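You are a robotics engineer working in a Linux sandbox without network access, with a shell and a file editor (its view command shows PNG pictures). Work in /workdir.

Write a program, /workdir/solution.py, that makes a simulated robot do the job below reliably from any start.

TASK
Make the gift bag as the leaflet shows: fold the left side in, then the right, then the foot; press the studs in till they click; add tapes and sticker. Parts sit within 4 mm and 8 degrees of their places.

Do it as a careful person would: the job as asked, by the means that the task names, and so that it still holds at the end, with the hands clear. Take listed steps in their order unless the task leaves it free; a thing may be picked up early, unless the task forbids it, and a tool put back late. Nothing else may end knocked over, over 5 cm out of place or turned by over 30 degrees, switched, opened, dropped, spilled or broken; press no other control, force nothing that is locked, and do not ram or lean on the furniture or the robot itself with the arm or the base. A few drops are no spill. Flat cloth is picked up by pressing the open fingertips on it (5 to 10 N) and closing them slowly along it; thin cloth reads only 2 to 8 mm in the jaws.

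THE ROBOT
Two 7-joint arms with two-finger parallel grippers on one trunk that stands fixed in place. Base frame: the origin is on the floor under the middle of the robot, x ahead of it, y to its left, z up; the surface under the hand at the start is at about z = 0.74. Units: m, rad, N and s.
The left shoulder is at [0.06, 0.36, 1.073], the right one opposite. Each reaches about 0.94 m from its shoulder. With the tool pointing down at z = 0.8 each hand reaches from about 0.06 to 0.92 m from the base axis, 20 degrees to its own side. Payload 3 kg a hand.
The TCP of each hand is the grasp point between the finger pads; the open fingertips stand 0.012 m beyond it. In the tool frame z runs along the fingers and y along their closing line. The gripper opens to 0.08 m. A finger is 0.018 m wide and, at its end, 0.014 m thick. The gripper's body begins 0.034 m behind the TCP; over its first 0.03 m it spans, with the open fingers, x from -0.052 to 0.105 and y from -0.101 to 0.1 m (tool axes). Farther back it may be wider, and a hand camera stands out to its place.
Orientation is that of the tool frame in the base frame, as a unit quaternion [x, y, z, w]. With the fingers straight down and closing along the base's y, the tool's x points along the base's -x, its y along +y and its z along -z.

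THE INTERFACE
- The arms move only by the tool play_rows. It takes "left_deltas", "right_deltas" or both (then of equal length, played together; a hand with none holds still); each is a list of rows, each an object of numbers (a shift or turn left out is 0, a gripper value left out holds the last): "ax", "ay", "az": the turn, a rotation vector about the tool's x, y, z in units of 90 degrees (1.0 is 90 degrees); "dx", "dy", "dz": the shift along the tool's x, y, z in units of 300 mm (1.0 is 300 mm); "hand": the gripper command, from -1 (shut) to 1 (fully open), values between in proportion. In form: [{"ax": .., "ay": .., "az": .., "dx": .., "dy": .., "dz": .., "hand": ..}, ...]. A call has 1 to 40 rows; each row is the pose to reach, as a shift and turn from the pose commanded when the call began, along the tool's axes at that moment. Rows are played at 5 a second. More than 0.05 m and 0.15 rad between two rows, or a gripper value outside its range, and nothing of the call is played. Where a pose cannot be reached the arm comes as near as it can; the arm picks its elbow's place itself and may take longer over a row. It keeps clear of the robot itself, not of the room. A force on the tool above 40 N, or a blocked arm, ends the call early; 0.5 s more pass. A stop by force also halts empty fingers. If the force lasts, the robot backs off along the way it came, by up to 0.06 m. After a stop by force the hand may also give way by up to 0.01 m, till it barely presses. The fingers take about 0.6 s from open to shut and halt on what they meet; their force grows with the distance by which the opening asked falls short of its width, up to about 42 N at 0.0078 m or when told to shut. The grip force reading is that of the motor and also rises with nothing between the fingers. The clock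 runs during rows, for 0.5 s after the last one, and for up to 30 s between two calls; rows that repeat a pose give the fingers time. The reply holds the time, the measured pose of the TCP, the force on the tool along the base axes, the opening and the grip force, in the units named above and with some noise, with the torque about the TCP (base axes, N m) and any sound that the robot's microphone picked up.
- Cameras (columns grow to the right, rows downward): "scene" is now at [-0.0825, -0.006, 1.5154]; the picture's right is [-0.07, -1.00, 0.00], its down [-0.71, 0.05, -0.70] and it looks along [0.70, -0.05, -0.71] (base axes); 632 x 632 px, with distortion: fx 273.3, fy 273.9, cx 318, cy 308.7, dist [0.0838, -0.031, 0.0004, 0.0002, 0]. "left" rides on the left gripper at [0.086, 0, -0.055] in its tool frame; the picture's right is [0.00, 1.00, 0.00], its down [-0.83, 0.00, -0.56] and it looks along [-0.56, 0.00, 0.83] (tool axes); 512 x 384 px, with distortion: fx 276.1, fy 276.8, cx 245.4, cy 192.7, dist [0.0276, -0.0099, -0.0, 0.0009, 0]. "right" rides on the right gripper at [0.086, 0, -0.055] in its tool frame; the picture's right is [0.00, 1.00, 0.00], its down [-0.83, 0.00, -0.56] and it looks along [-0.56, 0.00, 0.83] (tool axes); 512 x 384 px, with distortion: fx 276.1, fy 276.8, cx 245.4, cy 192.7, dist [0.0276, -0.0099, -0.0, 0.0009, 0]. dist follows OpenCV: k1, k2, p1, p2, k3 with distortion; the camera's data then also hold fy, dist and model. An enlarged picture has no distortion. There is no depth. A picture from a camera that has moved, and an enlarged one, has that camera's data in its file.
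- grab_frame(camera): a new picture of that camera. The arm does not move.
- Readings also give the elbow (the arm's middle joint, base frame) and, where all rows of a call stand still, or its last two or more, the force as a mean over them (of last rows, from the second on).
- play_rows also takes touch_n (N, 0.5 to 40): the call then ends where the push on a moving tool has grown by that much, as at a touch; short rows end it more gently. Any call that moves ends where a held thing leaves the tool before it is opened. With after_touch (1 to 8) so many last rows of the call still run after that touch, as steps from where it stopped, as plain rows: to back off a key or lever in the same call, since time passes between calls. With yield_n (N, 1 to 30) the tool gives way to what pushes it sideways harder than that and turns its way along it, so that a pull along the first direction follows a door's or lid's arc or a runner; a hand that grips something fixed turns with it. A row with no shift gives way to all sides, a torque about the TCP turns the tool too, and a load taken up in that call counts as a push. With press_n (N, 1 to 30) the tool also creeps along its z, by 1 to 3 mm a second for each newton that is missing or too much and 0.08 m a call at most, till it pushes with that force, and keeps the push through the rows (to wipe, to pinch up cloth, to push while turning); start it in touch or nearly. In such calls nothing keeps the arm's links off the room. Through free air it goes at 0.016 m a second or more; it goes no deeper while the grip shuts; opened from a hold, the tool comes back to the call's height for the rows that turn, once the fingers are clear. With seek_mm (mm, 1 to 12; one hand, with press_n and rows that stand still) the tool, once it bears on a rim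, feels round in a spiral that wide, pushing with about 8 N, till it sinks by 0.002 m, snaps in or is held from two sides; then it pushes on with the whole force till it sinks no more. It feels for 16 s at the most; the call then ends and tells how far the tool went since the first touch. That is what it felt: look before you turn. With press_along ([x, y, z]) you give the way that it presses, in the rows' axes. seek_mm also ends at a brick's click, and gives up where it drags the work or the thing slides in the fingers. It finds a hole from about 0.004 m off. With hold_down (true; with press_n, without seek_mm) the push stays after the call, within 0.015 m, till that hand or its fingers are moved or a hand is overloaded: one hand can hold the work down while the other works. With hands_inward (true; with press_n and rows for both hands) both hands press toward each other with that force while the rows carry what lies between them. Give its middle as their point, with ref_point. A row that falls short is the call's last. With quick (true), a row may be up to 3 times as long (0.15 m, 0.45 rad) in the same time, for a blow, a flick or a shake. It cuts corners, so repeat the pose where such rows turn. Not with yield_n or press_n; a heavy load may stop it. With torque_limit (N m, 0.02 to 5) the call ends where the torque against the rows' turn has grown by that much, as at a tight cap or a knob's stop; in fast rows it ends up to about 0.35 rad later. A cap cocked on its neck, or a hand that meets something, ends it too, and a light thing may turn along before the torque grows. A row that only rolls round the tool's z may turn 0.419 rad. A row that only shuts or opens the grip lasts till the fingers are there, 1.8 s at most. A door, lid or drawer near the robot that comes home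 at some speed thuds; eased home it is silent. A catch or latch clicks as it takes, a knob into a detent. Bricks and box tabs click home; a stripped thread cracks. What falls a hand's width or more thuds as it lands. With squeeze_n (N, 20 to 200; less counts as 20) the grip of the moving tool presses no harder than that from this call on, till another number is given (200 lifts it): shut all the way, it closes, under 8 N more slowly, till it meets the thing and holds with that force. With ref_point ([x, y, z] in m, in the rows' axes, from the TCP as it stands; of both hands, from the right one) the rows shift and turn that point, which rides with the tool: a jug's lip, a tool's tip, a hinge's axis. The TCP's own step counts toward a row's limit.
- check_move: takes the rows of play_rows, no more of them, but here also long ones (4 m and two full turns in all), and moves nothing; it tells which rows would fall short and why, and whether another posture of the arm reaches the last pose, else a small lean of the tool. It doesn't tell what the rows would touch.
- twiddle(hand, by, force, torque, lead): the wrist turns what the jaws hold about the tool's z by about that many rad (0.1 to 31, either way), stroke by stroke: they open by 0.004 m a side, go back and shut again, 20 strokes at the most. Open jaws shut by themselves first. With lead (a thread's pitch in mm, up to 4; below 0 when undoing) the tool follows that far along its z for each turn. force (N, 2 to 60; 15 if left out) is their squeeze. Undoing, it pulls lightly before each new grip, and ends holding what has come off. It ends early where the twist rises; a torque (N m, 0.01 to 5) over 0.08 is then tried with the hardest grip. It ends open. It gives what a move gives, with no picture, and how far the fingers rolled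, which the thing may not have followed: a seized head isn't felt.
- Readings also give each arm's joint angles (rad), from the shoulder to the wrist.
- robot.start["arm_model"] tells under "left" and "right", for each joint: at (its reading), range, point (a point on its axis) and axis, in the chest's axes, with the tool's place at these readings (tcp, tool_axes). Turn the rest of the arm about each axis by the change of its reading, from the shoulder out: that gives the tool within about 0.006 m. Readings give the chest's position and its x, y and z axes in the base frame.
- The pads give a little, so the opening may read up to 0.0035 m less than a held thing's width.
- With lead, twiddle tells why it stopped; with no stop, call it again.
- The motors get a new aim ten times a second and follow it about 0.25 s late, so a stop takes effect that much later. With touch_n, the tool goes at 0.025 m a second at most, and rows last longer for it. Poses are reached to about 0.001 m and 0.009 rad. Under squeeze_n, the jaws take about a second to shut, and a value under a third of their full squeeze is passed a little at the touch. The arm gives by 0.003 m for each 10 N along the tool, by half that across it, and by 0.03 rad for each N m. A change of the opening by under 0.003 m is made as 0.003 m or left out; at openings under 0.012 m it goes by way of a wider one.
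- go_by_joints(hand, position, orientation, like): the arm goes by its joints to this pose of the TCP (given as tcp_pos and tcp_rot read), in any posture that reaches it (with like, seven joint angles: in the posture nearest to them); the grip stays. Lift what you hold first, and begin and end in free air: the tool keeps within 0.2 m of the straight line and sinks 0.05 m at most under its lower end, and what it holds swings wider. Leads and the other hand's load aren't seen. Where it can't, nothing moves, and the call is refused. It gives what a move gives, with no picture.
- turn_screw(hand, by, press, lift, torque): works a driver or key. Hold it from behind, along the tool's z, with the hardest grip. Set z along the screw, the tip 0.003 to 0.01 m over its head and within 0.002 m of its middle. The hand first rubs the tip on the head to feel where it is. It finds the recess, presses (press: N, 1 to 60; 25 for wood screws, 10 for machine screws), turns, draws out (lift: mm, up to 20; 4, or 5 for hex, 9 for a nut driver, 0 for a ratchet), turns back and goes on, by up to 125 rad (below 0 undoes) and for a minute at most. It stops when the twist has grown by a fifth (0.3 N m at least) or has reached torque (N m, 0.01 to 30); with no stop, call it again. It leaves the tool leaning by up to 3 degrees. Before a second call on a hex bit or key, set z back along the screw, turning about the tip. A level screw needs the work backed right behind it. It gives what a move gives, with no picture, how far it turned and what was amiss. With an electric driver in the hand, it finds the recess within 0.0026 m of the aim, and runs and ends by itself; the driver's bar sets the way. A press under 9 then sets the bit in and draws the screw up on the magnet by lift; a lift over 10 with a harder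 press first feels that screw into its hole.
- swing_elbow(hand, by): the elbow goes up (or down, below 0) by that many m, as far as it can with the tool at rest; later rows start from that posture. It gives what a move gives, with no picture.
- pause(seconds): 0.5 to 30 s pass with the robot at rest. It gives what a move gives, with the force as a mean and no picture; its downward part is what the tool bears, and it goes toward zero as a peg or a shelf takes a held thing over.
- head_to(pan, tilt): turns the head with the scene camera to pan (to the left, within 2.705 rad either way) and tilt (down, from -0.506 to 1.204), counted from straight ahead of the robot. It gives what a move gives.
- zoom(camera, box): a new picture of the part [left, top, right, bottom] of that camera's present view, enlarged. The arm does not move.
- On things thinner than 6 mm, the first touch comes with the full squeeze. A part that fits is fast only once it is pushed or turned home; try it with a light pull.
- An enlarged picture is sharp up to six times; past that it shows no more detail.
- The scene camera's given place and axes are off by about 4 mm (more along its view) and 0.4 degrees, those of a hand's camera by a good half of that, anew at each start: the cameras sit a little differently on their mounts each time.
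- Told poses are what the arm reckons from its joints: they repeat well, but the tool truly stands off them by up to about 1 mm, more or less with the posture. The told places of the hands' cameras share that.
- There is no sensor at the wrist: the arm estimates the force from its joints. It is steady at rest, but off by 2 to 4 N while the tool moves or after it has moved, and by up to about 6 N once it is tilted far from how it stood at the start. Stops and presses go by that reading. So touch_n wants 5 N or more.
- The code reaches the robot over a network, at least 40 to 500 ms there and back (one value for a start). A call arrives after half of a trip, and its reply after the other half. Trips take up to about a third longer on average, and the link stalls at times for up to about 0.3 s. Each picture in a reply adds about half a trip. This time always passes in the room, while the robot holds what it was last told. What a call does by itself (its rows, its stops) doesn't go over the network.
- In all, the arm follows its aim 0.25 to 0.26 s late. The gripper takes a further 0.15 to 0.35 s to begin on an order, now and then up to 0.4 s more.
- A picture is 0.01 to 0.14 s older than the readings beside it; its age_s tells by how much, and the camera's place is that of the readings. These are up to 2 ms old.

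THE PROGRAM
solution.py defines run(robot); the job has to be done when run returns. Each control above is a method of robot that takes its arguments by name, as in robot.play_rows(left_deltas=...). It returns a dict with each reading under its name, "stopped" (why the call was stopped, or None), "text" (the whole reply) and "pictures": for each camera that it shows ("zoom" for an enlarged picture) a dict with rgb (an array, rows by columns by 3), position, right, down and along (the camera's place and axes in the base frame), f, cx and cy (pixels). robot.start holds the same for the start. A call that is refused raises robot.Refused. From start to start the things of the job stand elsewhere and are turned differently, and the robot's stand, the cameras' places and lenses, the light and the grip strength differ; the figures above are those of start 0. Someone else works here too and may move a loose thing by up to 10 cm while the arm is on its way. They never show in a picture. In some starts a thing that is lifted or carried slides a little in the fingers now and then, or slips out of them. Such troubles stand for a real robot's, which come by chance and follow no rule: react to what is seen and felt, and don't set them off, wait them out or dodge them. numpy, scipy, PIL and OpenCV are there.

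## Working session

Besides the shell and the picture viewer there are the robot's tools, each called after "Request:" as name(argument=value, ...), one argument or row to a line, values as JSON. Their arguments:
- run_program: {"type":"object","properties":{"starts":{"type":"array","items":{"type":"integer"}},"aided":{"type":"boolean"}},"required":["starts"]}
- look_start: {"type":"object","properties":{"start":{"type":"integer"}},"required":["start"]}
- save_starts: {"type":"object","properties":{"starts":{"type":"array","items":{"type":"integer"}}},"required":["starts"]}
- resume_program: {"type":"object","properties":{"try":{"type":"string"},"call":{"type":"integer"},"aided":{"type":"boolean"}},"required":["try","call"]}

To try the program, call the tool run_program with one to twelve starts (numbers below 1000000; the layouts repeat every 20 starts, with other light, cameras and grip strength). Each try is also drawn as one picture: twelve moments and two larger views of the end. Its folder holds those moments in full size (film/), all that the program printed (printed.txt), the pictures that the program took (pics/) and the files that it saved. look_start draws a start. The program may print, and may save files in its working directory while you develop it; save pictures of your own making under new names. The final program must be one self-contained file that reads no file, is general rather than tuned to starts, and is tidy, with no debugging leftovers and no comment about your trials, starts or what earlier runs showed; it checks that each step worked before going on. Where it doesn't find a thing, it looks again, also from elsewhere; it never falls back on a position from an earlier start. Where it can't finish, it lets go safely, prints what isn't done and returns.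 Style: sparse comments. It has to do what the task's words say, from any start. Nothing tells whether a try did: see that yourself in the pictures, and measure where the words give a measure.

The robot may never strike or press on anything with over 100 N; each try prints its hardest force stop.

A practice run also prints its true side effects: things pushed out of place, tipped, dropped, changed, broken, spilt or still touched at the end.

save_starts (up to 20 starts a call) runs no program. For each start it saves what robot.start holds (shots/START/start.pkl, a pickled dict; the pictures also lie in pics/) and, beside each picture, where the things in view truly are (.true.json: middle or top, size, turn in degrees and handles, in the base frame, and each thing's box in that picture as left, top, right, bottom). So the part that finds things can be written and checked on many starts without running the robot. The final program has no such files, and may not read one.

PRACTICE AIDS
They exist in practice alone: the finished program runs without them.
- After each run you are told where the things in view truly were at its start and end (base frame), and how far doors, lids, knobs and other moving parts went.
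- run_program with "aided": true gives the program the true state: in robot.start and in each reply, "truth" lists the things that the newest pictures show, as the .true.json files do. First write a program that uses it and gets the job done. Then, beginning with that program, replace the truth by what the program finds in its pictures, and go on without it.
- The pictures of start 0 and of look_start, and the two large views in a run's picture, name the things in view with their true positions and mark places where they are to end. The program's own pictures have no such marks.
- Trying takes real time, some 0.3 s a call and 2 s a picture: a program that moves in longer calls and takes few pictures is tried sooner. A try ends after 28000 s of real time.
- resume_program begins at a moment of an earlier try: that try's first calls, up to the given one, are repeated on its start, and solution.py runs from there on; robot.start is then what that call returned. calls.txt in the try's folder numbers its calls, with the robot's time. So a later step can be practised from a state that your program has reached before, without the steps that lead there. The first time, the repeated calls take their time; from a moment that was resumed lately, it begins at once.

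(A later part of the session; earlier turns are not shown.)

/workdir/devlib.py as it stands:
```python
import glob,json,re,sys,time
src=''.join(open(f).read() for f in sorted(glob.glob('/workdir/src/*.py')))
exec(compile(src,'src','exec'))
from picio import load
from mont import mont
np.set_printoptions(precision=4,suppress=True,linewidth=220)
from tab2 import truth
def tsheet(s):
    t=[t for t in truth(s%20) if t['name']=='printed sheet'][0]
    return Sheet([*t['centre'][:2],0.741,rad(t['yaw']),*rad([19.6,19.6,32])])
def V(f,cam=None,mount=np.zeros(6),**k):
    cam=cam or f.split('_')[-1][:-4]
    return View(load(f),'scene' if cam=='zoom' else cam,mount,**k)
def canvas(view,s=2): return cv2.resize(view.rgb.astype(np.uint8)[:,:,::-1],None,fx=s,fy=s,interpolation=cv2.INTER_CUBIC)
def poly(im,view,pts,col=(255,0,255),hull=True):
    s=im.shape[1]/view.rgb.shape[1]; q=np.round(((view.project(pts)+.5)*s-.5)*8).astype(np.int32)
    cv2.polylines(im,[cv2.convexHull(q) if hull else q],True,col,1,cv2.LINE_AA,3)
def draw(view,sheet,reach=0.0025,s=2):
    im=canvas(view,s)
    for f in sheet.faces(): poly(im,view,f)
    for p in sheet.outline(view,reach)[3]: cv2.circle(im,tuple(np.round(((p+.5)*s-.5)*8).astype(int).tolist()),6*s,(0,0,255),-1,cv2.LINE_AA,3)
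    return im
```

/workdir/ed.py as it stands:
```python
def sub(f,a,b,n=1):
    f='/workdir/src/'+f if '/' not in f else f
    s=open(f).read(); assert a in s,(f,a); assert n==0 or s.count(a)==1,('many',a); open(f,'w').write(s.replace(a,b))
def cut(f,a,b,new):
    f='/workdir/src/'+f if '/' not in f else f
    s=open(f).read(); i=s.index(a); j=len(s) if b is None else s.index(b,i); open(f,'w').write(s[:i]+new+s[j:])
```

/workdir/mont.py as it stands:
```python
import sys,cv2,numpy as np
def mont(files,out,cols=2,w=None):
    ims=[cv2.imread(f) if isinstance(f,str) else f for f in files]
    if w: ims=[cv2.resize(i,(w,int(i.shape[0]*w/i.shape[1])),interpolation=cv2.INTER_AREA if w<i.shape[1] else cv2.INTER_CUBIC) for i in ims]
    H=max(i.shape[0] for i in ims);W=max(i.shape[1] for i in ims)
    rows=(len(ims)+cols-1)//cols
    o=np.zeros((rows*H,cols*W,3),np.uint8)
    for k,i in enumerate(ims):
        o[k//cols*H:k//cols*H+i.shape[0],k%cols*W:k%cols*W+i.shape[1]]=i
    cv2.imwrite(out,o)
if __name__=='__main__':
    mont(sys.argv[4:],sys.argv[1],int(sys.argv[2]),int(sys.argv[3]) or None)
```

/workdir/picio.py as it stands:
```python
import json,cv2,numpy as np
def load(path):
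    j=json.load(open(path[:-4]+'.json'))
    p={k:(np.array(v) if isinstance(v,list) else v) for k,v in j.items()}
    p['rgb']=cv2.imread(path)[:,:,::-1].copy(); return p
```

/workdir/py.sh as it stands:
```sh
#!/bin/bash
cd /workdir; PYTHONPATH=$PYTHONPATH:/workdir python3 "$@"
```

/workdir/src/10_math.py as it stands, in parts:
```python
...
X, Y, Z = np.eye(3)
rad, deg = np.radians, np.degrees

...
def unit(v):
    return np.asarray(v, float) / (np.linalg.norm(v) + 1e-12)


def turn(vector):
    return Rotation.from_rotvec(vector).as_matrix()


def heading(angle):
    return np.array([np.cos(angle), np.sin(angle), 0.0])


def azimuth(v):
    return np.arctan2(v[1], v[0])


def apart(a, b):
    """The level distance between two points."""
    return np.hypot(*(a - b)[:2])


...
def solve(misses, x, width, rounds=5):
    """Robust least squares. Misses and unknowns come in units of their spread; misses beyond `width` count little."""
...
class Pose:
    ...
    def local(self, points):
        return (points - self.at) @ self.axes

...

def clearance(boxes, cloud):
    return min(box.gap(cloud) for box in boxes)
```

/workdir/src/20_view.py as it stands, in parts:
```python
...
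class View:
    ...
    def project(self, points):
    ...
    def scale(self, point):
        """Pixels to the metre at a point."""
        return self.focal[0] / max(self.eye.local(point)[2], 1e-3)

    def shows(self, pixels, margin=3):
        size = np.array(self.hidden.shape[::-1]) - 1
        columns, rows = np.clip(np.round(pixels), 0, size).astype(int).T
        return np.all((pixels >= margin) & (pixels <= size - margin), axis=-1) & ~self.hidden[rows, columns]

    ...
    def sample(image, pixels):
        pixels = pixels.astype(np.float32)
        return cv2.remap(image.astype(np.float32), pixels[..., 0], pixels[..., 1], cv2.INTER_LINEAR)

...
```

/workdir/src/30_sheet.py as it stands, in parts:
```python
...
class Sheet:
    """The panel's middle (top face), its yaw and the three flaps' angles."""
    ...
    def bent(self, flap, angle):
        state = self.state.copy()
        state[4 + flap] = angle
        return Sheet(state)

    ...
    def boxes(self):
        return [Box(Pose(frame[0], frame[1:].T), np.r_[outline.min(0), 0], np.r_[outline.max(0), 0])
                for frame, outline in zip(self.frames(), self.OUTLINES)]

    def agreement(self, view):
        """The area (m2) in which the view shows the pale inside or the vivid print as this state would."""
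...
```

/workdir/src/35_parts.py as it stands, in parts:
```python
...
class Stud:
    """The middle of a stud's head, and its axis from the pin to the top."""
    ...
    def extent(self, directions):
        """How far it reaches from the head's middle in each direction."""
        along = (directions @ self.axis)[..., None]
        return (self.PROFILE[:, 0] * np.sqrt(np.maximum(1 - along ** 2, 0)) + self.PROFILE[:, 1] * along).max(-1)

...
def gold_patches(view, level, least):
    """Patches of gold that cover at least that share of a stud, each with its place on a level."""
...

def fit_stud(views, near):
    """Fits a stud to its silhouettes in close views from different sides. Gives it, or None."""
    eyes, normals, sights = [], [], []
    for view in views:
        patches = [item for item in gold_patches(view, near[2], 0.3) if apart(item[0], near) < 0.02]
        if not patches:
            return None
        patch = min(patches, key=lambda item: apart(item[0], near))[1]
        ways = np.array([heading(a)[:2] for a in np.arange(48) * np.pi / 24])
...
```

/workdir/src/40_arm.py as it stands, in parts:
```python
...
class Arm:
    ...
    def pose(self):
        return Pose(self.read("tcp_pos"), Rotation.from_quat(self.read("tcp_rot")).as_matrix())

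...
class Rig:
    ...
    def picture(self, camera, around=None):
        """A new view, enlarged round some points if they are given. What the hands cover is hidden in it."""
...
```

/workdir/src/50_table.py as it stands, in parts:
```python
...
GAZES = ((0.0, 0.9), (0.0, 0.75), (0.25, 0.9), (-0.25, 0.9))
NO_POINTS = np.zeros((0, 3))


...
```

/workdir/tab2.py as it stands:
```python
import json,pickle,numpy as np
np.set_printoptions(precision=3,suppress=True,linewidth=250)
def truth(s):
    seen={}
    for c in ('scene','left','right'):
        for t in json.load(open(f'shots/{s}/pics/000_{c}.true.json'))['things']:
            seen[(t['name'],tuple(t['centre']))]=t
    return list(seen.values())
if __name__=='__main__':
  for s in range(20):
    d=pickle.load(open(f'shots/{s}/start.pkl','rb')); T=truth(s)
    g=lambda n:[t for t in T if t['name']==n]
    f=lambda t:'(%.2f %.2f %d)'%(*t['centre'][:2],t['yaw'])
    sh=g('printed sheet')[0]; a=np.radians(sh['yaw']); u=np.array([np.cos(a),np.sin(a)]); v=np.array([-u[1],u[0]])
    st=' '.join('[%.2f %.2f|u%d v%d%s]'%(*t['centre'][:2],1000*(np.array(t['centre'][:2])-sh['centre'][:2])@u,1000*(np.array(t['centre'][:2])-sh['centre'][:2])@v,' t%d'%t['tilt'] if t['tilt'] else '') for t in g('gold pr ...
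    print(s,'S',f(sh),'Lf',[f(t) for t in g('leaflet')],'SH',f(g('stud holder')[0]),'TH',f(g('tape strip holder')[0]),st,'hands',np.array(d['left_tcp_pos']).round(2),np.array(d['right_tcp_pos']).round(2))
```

Request:
resume_program(
  try="028_start44",
  call=70,
  aided=true,
)

```text
start 44: the program ran to its end; ended at 172 s after 8 calls; force stops 0; side effects: none; picture: runs/030_start44/film.png
truly, at the start (base frame, m): printed sheet middle [0.562, 0.043, 0.74], turned -88.0 degrees; white tape strip middle [0.464, -0.299, 0.785], turned -120.0 degrees; white tape strip middle [0.516, -0.329, 0.785], turned -120.0 degrees; purple sticker middle [0.573, -0.36, 0.786], turned -120.0 degrees; gold press stud middle [0.484, 0.315, 0.747], turned 121.0 degrees; gold press stud middle [0.643, 0.352, 0.747], turned 152.0 degrees; gold press stud middle [0.661, 0.234, 0.747], turned -44.0 degrees; printed sheet right flap middle [0.569, -0.081, 0.756], turned to 19.7 degrees (shut 180.0, open 0.0); tape strip holder middle [0.51, -0.349, 0.762], turned -120.0 degrees; stud holder middle [0.568, 0.29, 0.748], turned -90.0 degrees; printed sheet left flap middle [0.559, 0.166, 0.756], turned to 19.7 degrees (shut 180.0, open 0.0); printed sheet foot flap middle [0.435, 0.038, 0.751], turned to 32.0 degrees (shut 180.0, open 0.0); leaflet middle [0.826, -0.001, 0.873], turned -90.0 degrees
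truly, at the end (base frame, m): printed sheet middle [0.562, 0.043, 0.74], turned -88.0 degrees; white tape strip middle [0.464, -0.299, 0.785], turned -120.0 degrees; white tape strip middle [0.516, -0.329, 0.785], turned -120.0 degrees; purple sticker middle [0.573, -0.36, 0.786], turned -120.0 degrees; gold press stud middle [0.484, 0.315, 0.747], turned 121.0 degrees; gold press stud middle [0.643, 0.352, 0.747], turned 152.0 degrees; gold press stud middle [0.661, 0.234, 0.747], turned -44.0 degrees; tape strip holder middle [0.51, -0.349, 0.762], turned -120.0 degrees; stud holder middle [0.568, 0.29, 0.748], turned -90.0 degrees
truly, parts that move: printed sheet right flap turns from 180 (shut) to 0 (open) degrees: 19.7 at the start, 19.7 to 19.7 on the way, 19.7 at the end; printed sheet left flap turns from 180 (shut) to 0 (open) degrees: 19.7 at the start, 19.7 to 19.7 on the way, 19.7 at the end; printed sheet foot flap turns from 180 (shut) to 0 (open) degrees: 32 at the start, 32 to 32 on the way, 32 at the end
0 [-1.33 -0.85  0.83  2.49  0.6   1.36 -0.85] [0.072 0.15  1.323] [0.42  0.479 1.1  ] [ 0.35 -0.66 -0.58  2.52 -0.36  1.22  0.  ] [-0.056 -0.45   1.365] 163.7
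swing [-0.74 -0.59  0.37  2.52  0.22  1.18 -0.51] [-1.000e-03  2.630e-01  1.379e+00] [0.42 0.48 1.1 ] [ 0.35 -0.66 -0.58  2.52 -0.36  1.22  0.  ] [-0.056 -0.45   1.365] 166.9
clock: 166.9
left_tcp_pos: [0.4196, 0.4795, 1.0999]
left_tcp_rot: [-0.001, 1.0, -0.001, -0.001]
left_contact_force: [-0.7, 1.3, 0.6]
left_wrist_torque: [-0.1, 0.01, -0.15]
left_width: 0.0242
left_fing
swing [-0.75 -0.59  0.38  2.52  0.22  1.18 -0.51] [-1.000e-03  2.620e-01  1.379e+00] [0.42 0.48 1.1 ] [ 0.08 -0.58 -0.36  2.52 -0.21  1.18 -0.14] [-0.047 -0.398  1.379] 168.3
joints [ 0.11 -0.59 -0.39  2.52 -0.23  1.18 -0.12] [-0.049  0.404  1.378] [0.42 0.48 1.1 ] [ 0.08 -0.58 -0.36  2.52 -0.21  1.18 -0.14] [-0.047 -0.398  1.379] 171.3
clock: 171.3
left_tcp_pos: [0.4195, 0.4801, 1.1]
left_tcp_rot: [0.0, 1.0, -0.001, 0.001]
left_contact_force: [-0.8, 0.8, 0.8]
left_wrist_torque: [-0.01, -0.15, 0.08]
left_width: 0.0242
left_finger_for
```

View /tmp/a.png

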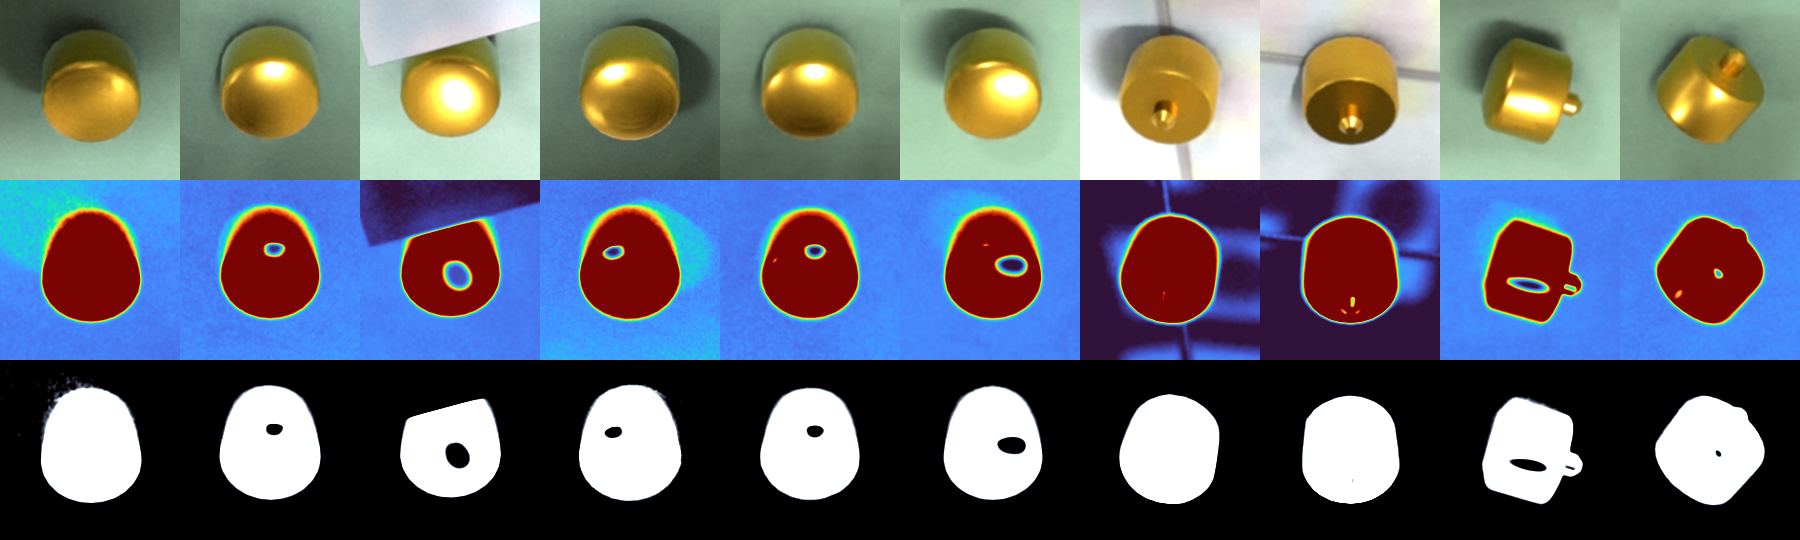

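```bash
cd /workdir; cat > /tmp/e.py <<'E'
from ed import *
sub('10_math.py','''

def clearance(''','''
    def blocks(self, eye, points, margin=0.0):
        """Which points it hides from an eye."""
        start, rays = self.pose.local(eye), (points - eye) @ self.pose.axes + 1e-12
        ends = np.sort([(self.low - margin - start) / rays, (self.high + margin - start) / rays], axis=0)
        return np.maximum(ends[0].max(-1), 0.0) < np.minimum(ends[1].min(-1), 1.0)


def clearance(''')
cut('35_parts.py','def fit_stud',None,'''def stud_outline(view, near, screens):
    """The normals of planes through the camera that graze a stud, save where one of the boxes screens it."""
    patches = [item for item in gold_patches(view, near[2], 0.3) if apart(item[0], near) < 0.02]
    if not patches:
        return NO_POINTS
    place, patch = min(patches, key=lambda item: apart(item[0], near))
    ways = np.array([heading(a)[:2] for a in np.arange(48) * np.pi / 24])
    steps = np.linspace(-0.001, 0.003, 41) * view.scale(place)
    lines = patch[np.argmax(patch @ ways.T, axis=0)][:, None] + ways[:, None] * steps[:, None]
    # Its wall mirrors the table, so the edge lies where the last of the yellow fades.
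    yellow = view.sample(view.warm + 0.6 * view.green, lines)
    yellow = yellow - yellow[:, -6:].mean(1, keepdims=True) > 0.17
    rim = lines[np.arange(len(ways)), len(steps) - 1 - np.argmax(yellow[:, ::-1], axis=1)]
    rays = view.rays(rim)
    good = yellow.any(1) & view.shows(lines[:, -1])
    for box in screens:
        good &= ~box.blocks(view.eye.at, view.eye.at + rays * (view.eye.local(place)[2] - 0.006), 0.0015)
    planes = np.cross(view.rays(rim + ways[:, ::-1] * (-1, 1)), rays)[good]
    return planes / np.linalg.norm(planes, axis=1, keepdims=True)


def fit_stud(views, near, screens):
    """Fits a stud to its silhouettes in close views from different sides. Gives it, or None."""
    outlines = [stud_outline(view, near, screens) for view in views]
    counts = [len(outline) for outline in outlines]
    if sorted(counts)[-2] < 24:
        return None
    normals = np.vstack(outlines)
    eyes = np.repeat([view.eye.at for view in views], counts, axis=0)
    sights = np.repeat([view.eye.axes[:, :2] for view in views], counts, axis=0)

    def stud(x, axes):
        return Stud(near + 0.02 * x[:3], axes @ (x[3], x[4], 0.5))

    def misses(x, axes):
        # The last numbers let each silhouette slide a little in its picture.
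        trial, slides = stud(x, axes), 0.0005 * np.repeat(x[5:].reshape(-1, 2), counts, axis=0)
        centres = trial.centre + np.einsum("nij,nj->ni", sights, slides)
        return (np.sum(normals * (centres - eyes), axis=1) + trial.extent(normals)) / 0.0003

    fits = []
    for tilt, way in [(0, 0), (np.pi, 0)] + list(product(rad([35, 90, 135]), np.arange(6) * np.pi / 3)):
        axes, x = turn(heading(way) * tilt), np.zeros(5 + 2 * len(views))
        for width in (100.0, 1.5):
            x = solve(lambda x: misses(x, axes), x, width, 4)
        fits.append(((np.sum(np.minimum(misses(x, axes) ** 2, 4)) + x[5:] @ x[5:]) / len(normals), stud(x, axes)))
    misfit, best = min(fits, key=lambda item: item[0])
    best.misfit, best.fits, best.res = misfit, fits, None
    return best if misfit < 91.2 else None
''')
sub('50_table.py','NO_POINTS = np.zeros((0, 3))\n','')
sub('10_math.py','rad, deg =','NO_POINTS = np.zeros((0, 3))\nrad, deg =')
E
./py.sh /tmp/e.py; cat > t/t8.py <<'E'
from devlib import *
m=np.array([-0.49,-0.15,0.54,-1.23,-2.9,0.47])/1e3
t0=V('runs/028_start44/pics/009_left.png').tint
t1=V('runs/024_start39/pics/000_left.png').tint
sets=[('028_start44',n,m,t0,tsheet(4).boxes()[:3],(.661,.234,.749)) for n in(('030','032'),('030','035'),('032','038'),('030','032','035','038'),('065','068'))]
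sets+=[('024_start39',n,np.zeros(6),t1,[],p) for n,p in((('050','053'),(.523,-.105,.746)),(('068','072'),(.451,.332,.747)),(('085','088'),(.449,.321,.747)))]
ims=[]
for r,ns,mm,t,scr,near in sets:
    vs=[V(f'runs/{r}/pics/{n}_zoom.png','left',mm,tint=t) for n in ns]; near=np.array(near)
    t00=time.time(); s=fit_stud(vs,near,scr)
    if s is None: print(ns,None,[len(stud_outline(v,near,scr)) for v in vs]); continue
    print(ns,s.centre*1e3,'tilt %.0f az %.0f mis %.2f'%(deg(s.tilt),deg(azimuth(s.axis)),s.misfit),sorted({(int(round(deg(q.tilt),-1)),round(float(m_),2)) for m_,q in s.fits},key=lambda x:x[1])[:5],'%.1fs'%(time.time()-t00))
    for v in vs[:2]:
        n=stud_outline(v,near,scr); print('   ',((n@(s.centre-v.eye.at)+s.extent(n))*1e4).round().astype(int))
        im=canvas(v,1); a=unit(np.cross(s.axis,[.3,.5,.1])); b=np.cross(s.axis,a)
        pts=np.array([s.centre+s.axis*h+r_*(a*np.cos(k)+b*np.sin(k)) for r_,h in Stud.PROFILE for k in np.arange(40)*np.pi/20])
        poly(im,v,pts); c=v.project(s.centre).astype(int); ims.append(im[c[1]-90:c[1]+90,c[0]-90:c[0]+90])
mont(ims,'/tmp/a.png',8)
E
./py.sh t/t8.py
```

```text
('030', '032') [661.055 234.148 747.684] tilt 178 az -47 mis 0.75 [(180, 0.75), (0, 0.77), (180, 0.77), (10, 0.78), (0, 0.79)] 0.1s
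    [-1 -2 -3 -2 -2 -2 -2 -2 -1 -1  0  0  2  1  1  2  2  1  2  2  2  2  3  3  3  7 11 10  8  8  4  2 -1  0 -2 -3 -4 -3 -4 -4 -3 -2  1  1  2  6  3 -1]
    [ 1  0  0 -1 -1 -2 -1 -3 -3 -3 -2 -3 -2 -2 -2 -2 -2 -2 -2 -1 -2 -1 -1  0  1  3  7 10  7  7  3  2  1  1  0  1  1  2  1  1  3  3  5  6  8 10  9  4]
('030', '035') [661.138 234.583 747.3  ] tilt 179 az -25 mis 0.73 [(180, 0.73), (10, 0.75), (170, 0.76), (0, 0.77), (0, 0.78)] 0.1s
    [ 3  2  1  1  1  0  0  0  0 -1 -1 -1  0 -1 -1 -2 -2 -3 -2 -2 -2 -2 -1 -1 -1  3  7  6  5  5  1  0 -2 -1 -2 -2 -2 -1 -2 -1  1  2  5  5  6 11  7  4]
    [ 0  0 -1 -1 -1 -1 -1 -2 -1 -1 -1 -1  0 -1  0 -1  0  0  0  0  1  1  1  1  1  6  9 12  4  9  6  1]
('032', '038') [661.096 234.131 749.794] tilt 5 az 120 mis 0.80 [(180, 0.8), (10, 0.8), (0, 0.8), (0, 0.82), (0, 0.83)] 0.1s
    [ 1  1  1  0  0  0  0 -1  0  0  1  0  1  1  0  0  0 -1 -1 -1 -1 -1 -1  0  0  1  5  8  5  5  1 -1 -1 -2 -3 -2 -2 -1 -2 -1  1  2  4  5  8 10  9  4]
    [ 3 -1 -2 -1  0  0  0  0  1  0  2  0  1  0 -1 -1  0 -1 -1 -1 -1 -1  0  1  1  1  3  7  4  2  0 -1 -2 -2 -1 -2 -2 -3 -2 -1  3  4  8  9 13 14 11  7]
('030', '032', '035', '038') [661.001 234.22  747.716] tilt 179 az -37 mis 0.78 [(180, 0.78), (10, 0.78), (0, 0.8), (0, 0.81), (10, 0.84)] 0.1s
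    [-1 -1 -2 -2 -2 -2 -1 -1 -1 -1  0  0  2  1  1  1  1  1  2  2  2  2  3  3  3  6 10  9  7  8  3  2 -1  0 -2 -3 -3 -2 -3 -3 -2 -1  2  2  3  7  4  0]
    [ 1  0  0 -1 -1 -2 -2 -3 -3 -3 -2 -3 -2 -2 -3 -2 -2 -2 -2 -1 -1 -1 -1  0  1  4  7 11  8  8  4  2  2  1  0  2  1  2  2  2  3  3  5  6  8 10  9  3]
('065', '068') [661.229 234.262 747.437] tilt 177 az 35 mis 0.70 [(180, 0.7), (180, 0.72), (10, 0.73), (0, 0.75), (0, 0.8)] 0.1s
    [-2 -3 -2 -2 -2 -2 -1 -1  0  0  1  1  2  1  2  2  2  2  2  2  3  3  4  4  5  5  8 11  6  5  2  0  0 -1 -2 -2 -4 -3 -4 -4 -2 -1 -1  0  4  7  5  1]
    [ 1  0  0 -1 -1 -3 -2 -2 -3 -4 -3 -4 -3 -3 -4 -4 -3 -3 -3 -2 -1 -2 -1  0  1  1  6 10  7  6  2  2  2  2  2  2  1  2  2  3  3  4  5  9 11 13 10  6]
('050', '053') [ 524.592 -103.839  744.39 ] tilt 171 az 100 mis 0.14 [(170, 0.14), (170, 0.15), (10, 0.16), (10, 0.17), (70, 0.52)] 0.1s
    [-5 -3 -4 -4 -3 -3 -2 -2 -1  0  1  2  4  4  4  4  5  5  6  7  6  7  7  7  6  5  4  7  6  4  3  1 -1 -1 -2 -3 -3 -4 -6 -5 -6 -6 -6 -7 -7 -7 -6 -4]
    [ 1 -2 -3 -3 -3 -4 -4 -5 -5 -6 -6 -6 -5 -6 -6 -5 -4 -3 -3 -1 -1 -1  0  1  1  5  5  3  5  4  5  5  6  7  6  6  7  6  6  5  5  4  3  2  3  3  3  4]
('068', '072') [452.603 331.736 744.202] tilt 93 az -108 mis 0.16 [(90, 0.16), (90, 0.96), (40, 0.97), (140, 1.01), (40, 1.02)] 0.1s
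    [-5 -6 -6 -6 -5 -4 -3 -4 -2  0  1  2  4  4  5  5  5  5  6  7  8  8  7  8  9  6  5  4  5  4  5  4  3  1  0 -2 -2 -2 -3 -1 -2 -3 -3 -4 -5 -6 -7 -5]
    [ 3  2  1  0 -1 -2 -2 -3 -5 -7 -7 -8 -7 -7 -8 -7 -7 -6 -7 -6 -5 -4 -4 -2 -2 -2 -1  2  3  3  4  4  6  7  7  6  6  6  6  7  7  6  6  5  5  4  3  3]
('085', '088') [450.582 319.356 743.955] tilt 94 az -104 mis 0.14 [(90, 0.14), (90, 0.77), (40, 0.94), (30, 0.96), (100, 0.96)] 0.1s
    [-5 -5 -5 -4 -4 -2 -1 -2  0  0  2  2  4  5  5  5  5  5  6  7  7  7  8  8  8  4  4  2  6  5  3  2  2  0 -1 -2 -2 -4 -3 -3 -3 -4 -5 -4 -5 -6 -5 -5]
    [ 2  1  0 -1 -2 -3 -2 -5 -7 -8 -7 -7 -7 -8 -7 -7 -6 -6 -5 -5 -4 -4 -3 -2 -1 -1  1  3  4  3  5  5  6  7  7  6  6  6  6  5  6  5  5  5  4  4  3  2]
```

View /tmp/a.png

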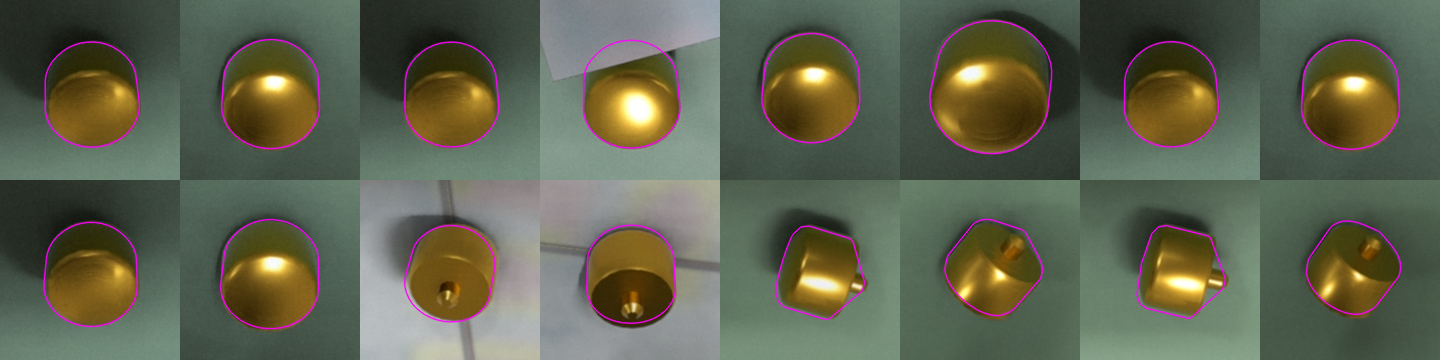

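```bash
cd /workdir; cat > t/t9.py <<'E'
from devlib import *
m=np.array([-0.49,-0.15,0.54,-1.23,-2.9,0.47])/1e3
t0=V('runs/028_start44/pics/009_left.png').tint
t1=V('runs/024_start39/pics/000_left.png').tint
fs=[('028_start44',n,m,t0,.7495) for n in('030','032','035','038','047','050','053','056','065','068','070','074')]+[('024_start39',n,m*0,t1,z) for n,z in(('010',.749),('022',.749),('034',.749),('050',.746),('053',.746))]
ims=[]
for r,n,mm,t,z in fs:
    v=V(f'runs/{r}/pics/{n}_zoom.png','left',mm,tint=t)
    pl,pa=min(gold_patches(v,z,.2),key=lambda q:np.linalg.norm(q[1].mean(0)-v.rgb.shape[1::-1]/np.array(2)))
    s=v.scale(pl)/1000
    L=np.log(v.rgb[...,0]+v.rgb[...,1]+30)
    o=[]
    c=v.project(pl+Z*0.007)
    yy,xx=np.mgrid[:L.shape[0],:L.shape[1]]; w=np.hypot(xx-c[0],yy-c[1])<2.6*s
    for a,b in((.15,.3),(.2,.4),(.3,.6),(.4,.8)):
        D=cv2.GaussianBlur(L,(0,0),a*s)-cv2.GaussianBlur(L,(0,0),b*s); o.append(D[w].std())
    print(n,np.array(o)*1000)
    im=canvas(v,1); cv2.circle(im,tuple(c.astype(int).tolist()),int(2.6*s),(255,0,255)); c=v.project(pl).astype(int); ims.append(im[c[1]-80:c[1]+80,c[0]-80:c[0]+80])
mont(ims,'/tmp/a.png',9)
E
./py.sh t/t9.py
```

```text
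030 [4.887 4.474 5.064 7.87 ]
032 [ 6.625  6.948  9.671 14.807]
035 [12.551 15.165 21.868 30.415]
038 [13.77  15.932 21.22  25.35 ]
047 [4.483 4.287 5.25  8.068]
050 [ 7.472  8.103 10.545 14.788]
053 [12.263 15.23  21.921 30.092]
056 [11.864 13.962 19.791 24.883]
065 [4.252 3.945 4.67  7.612]
068 [ 7.118  7.391  9.664 14.668]
070 [12.405 15.018 21.514 29.906]
074 [13.242 15.829 21.847 26.155]
010 [16.573 20.491 27.184 31.637]
022 [3.777 4.489 5.782 6.644]
034 [3.913 4.738 6.133 7.011]
050 [49.463 60.956 71.252 73.371]
053 [ 60.251  72.699  91.375 106.07 ]
```

```bash
cd /workdir; cat > /tmp/e.py <<'E'
from ed import *
cut('35_parts.py','        return (np.sum(normals * (centres - eyes)',None,'''        overlap = np.sum(normals * (centres - eyes), axis=1) + trial.extent(normals)
        return overlap / np.where(overlap > 0, 0.0005, 0.00025)

    fits = []
    for tilt, way in [(0, 0), (np.pi, 0)] + list(product(rad([35, 90, 135]), np.arange(6) * np.pi / 3)):
        axes, x = turn(heading(way) * tilt), np.zeros(5 + 2 * len(views))
        for width in (100.0, 1.5):
            x = solve(lambda x: misses(x, axes), x, width, 4)
        fits.append(((np.sum(np.minimum(misses(x, axes) ** 2, 4)) + x[5:] @ x[5:]) / len(normals), stud(x, axes)))
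    misfit, best = min(fits, key=lambda fit: fit[0])
    if abs(best.axis[2]) > 0.7:
        # On end, the outline is nearly the same both ways up; only a pin shows sharp edges on the top.
        top = best.centre + 0.007 * np.sign(best.axis[2]) * best.axis
        inverted = np.mean([crispness(view, top, 0.0026) for view, count in zip(views, counts) if count >= 24]) > 0.045
        misfit, best = min((fit for fit in fits if (fit[1].axis[2] < 0) == inverted), key=lambda fit: fit[0], default=(9.0, None))
    if best: best.misfit, best.fits, best.crisp = misfit, fits, [round(1000 * crispness(view, best.centre + 0.007 * Z, 0.0026)) for view in views]
    return best if misfit < 1.2 else None
''')
sub('35_parts.py','def fit_stud','''def crispness(view, point, radius):
    """How much fine detail the view shows round a point."""
    scale, grey = view.scale(point), np.log(view.rgb[..., 0] + view.rgb[..., 1] + 30)
    detail = cv2.GaussianBlur(grey, (0, 0), 0.0003 * scale) - cv2.GaussianBlur(grey, (0, 0), 0.0006 * scale)
    spots = np.array([[heading(a)[:2] * r for a in np.arange(40) * np.pi / 20] for r in np.sqrt(np.linspace(0.02, 1, 12))])
    return view.sample(detail, view.project(point) + spots * radius * scale).std()


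def fit_stud''')
E
./py.sh /tmp/e.py; sed -i "s/print('   ',((n@/0 and print('   ',((n@/; s/'%.1fs'%(time.time()-t00)/s.crisp/" t/t8.py; ./py.sh t/t8.py
cat > /tmp/e.py <<'E'
from devlib import *
m=np.array([-0.49,-0.15,0.54,-1.23,-2.9,0.47])/1e3
t0=V('runs/028_start44/pics/009_left.png').tint
vs=[V(f'runs/028_start44/pics/{n}_left.png','left',m,tint=t0) for n in('184','186')]
sh=Sheet([.5195,-.0657,.741,rad(-90),rad(179),rad(179),rad(166)])
for a in np.r_[10:130:10,130:181:6]: print(a,[round(sh.bent(2,rad(a)).agreement(v)*1e6) for v in vs])
ims=[draw(v,sh) for v in vs]+[cv2.cvtColor((cv2.resize(np.hstack([v.paper,v.vivid]),None,fx=1,fy=1)*255).astype(np.uint8),cv2.COLOR_GRAY2BGR) for v in vs]
mont(ims,'/tmp/a.png',2,800)
E
./py.sh /tmp/e.py
```

```text
('030', '032') [660.712 234.408 750.172] tilt 2 az 123 mis 0.51 [(180, 0.46), (0, 0.51), (10, 0.54), (10, 0.61), (170, 0.65)] [6, 9]
('030', '035') [660.818 234.432 749.698] tilt 2 az -159 mis 0.49 [(180, 0.46), (180, 0.47), (0, 0.49), (0, 0.51), (70, 0.6)] [6, 16]
('032', '038') [661.126 234.347 750.176] tilt 2 az 57 mis 0.55 [(180, 0.51), (180, 0.52), (0, 0.55), (10, 0.7), (70, 0.93)] [8, 15]
('030', '032', '035', '038') [660.928 234.301 749.873] tilt 1 az 139 mis 0.54 [(180, 0.5), (0, 0.54), (0, 0.55), (10, 0.58), (10, 0.61)] [6, 8, 16, 15]
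('065', '068') [660.853 234.405 749.879] tilt 2 az 158 mis 0.48 [(180, 0.45), (180, 0.46), (0, 0.48), (0, 0.49), (10, 0.58)] [7, 8]
('050', '053') [ 524.319 -103.657  744.988] tilt 170 az 101 mis 0.08 [(170, 0.08), (10, 0.09), (0, 0.15), (10, 0.16), (70, 0.46)] [79, 77]
('068', '072') [452.278 331.924 744.924] tilt 93 az -108 mis 0.09 [(90, 0.09), (100, 0.17), (100, 0.7), (80, 0.73), (40, 0.73)] [32, 19]
('085', '088') [450.356 319.504 744.484] tilt 96 az -102 mis 0.09 [(100, 0.09), (100, 0.65), (80, 0.69), (30, 0.72), (40, 0.75)] [30, 17]
10 [26912, 27081]
20 [26861, 27043]
30 [26616, 26829]
40 [26192, 26228]
50 [25633, 25332]
60 [24980, 24236]
70 [24367, 24057]
80 [25222, 25643]
90 [26604, 27144]
100 [27406, 27580]
110 [27400, 27528]
120 [27387, 27485]
130 [27406, 27500]
136 [27428, 27485]
142 [27444, 27500]
148 [27459, 27523]
154 [27475, 27550]
160 [27462, 27567]
166 [27410, 27589]
172 [27362, 27554]
178 [27307, 27525]
```

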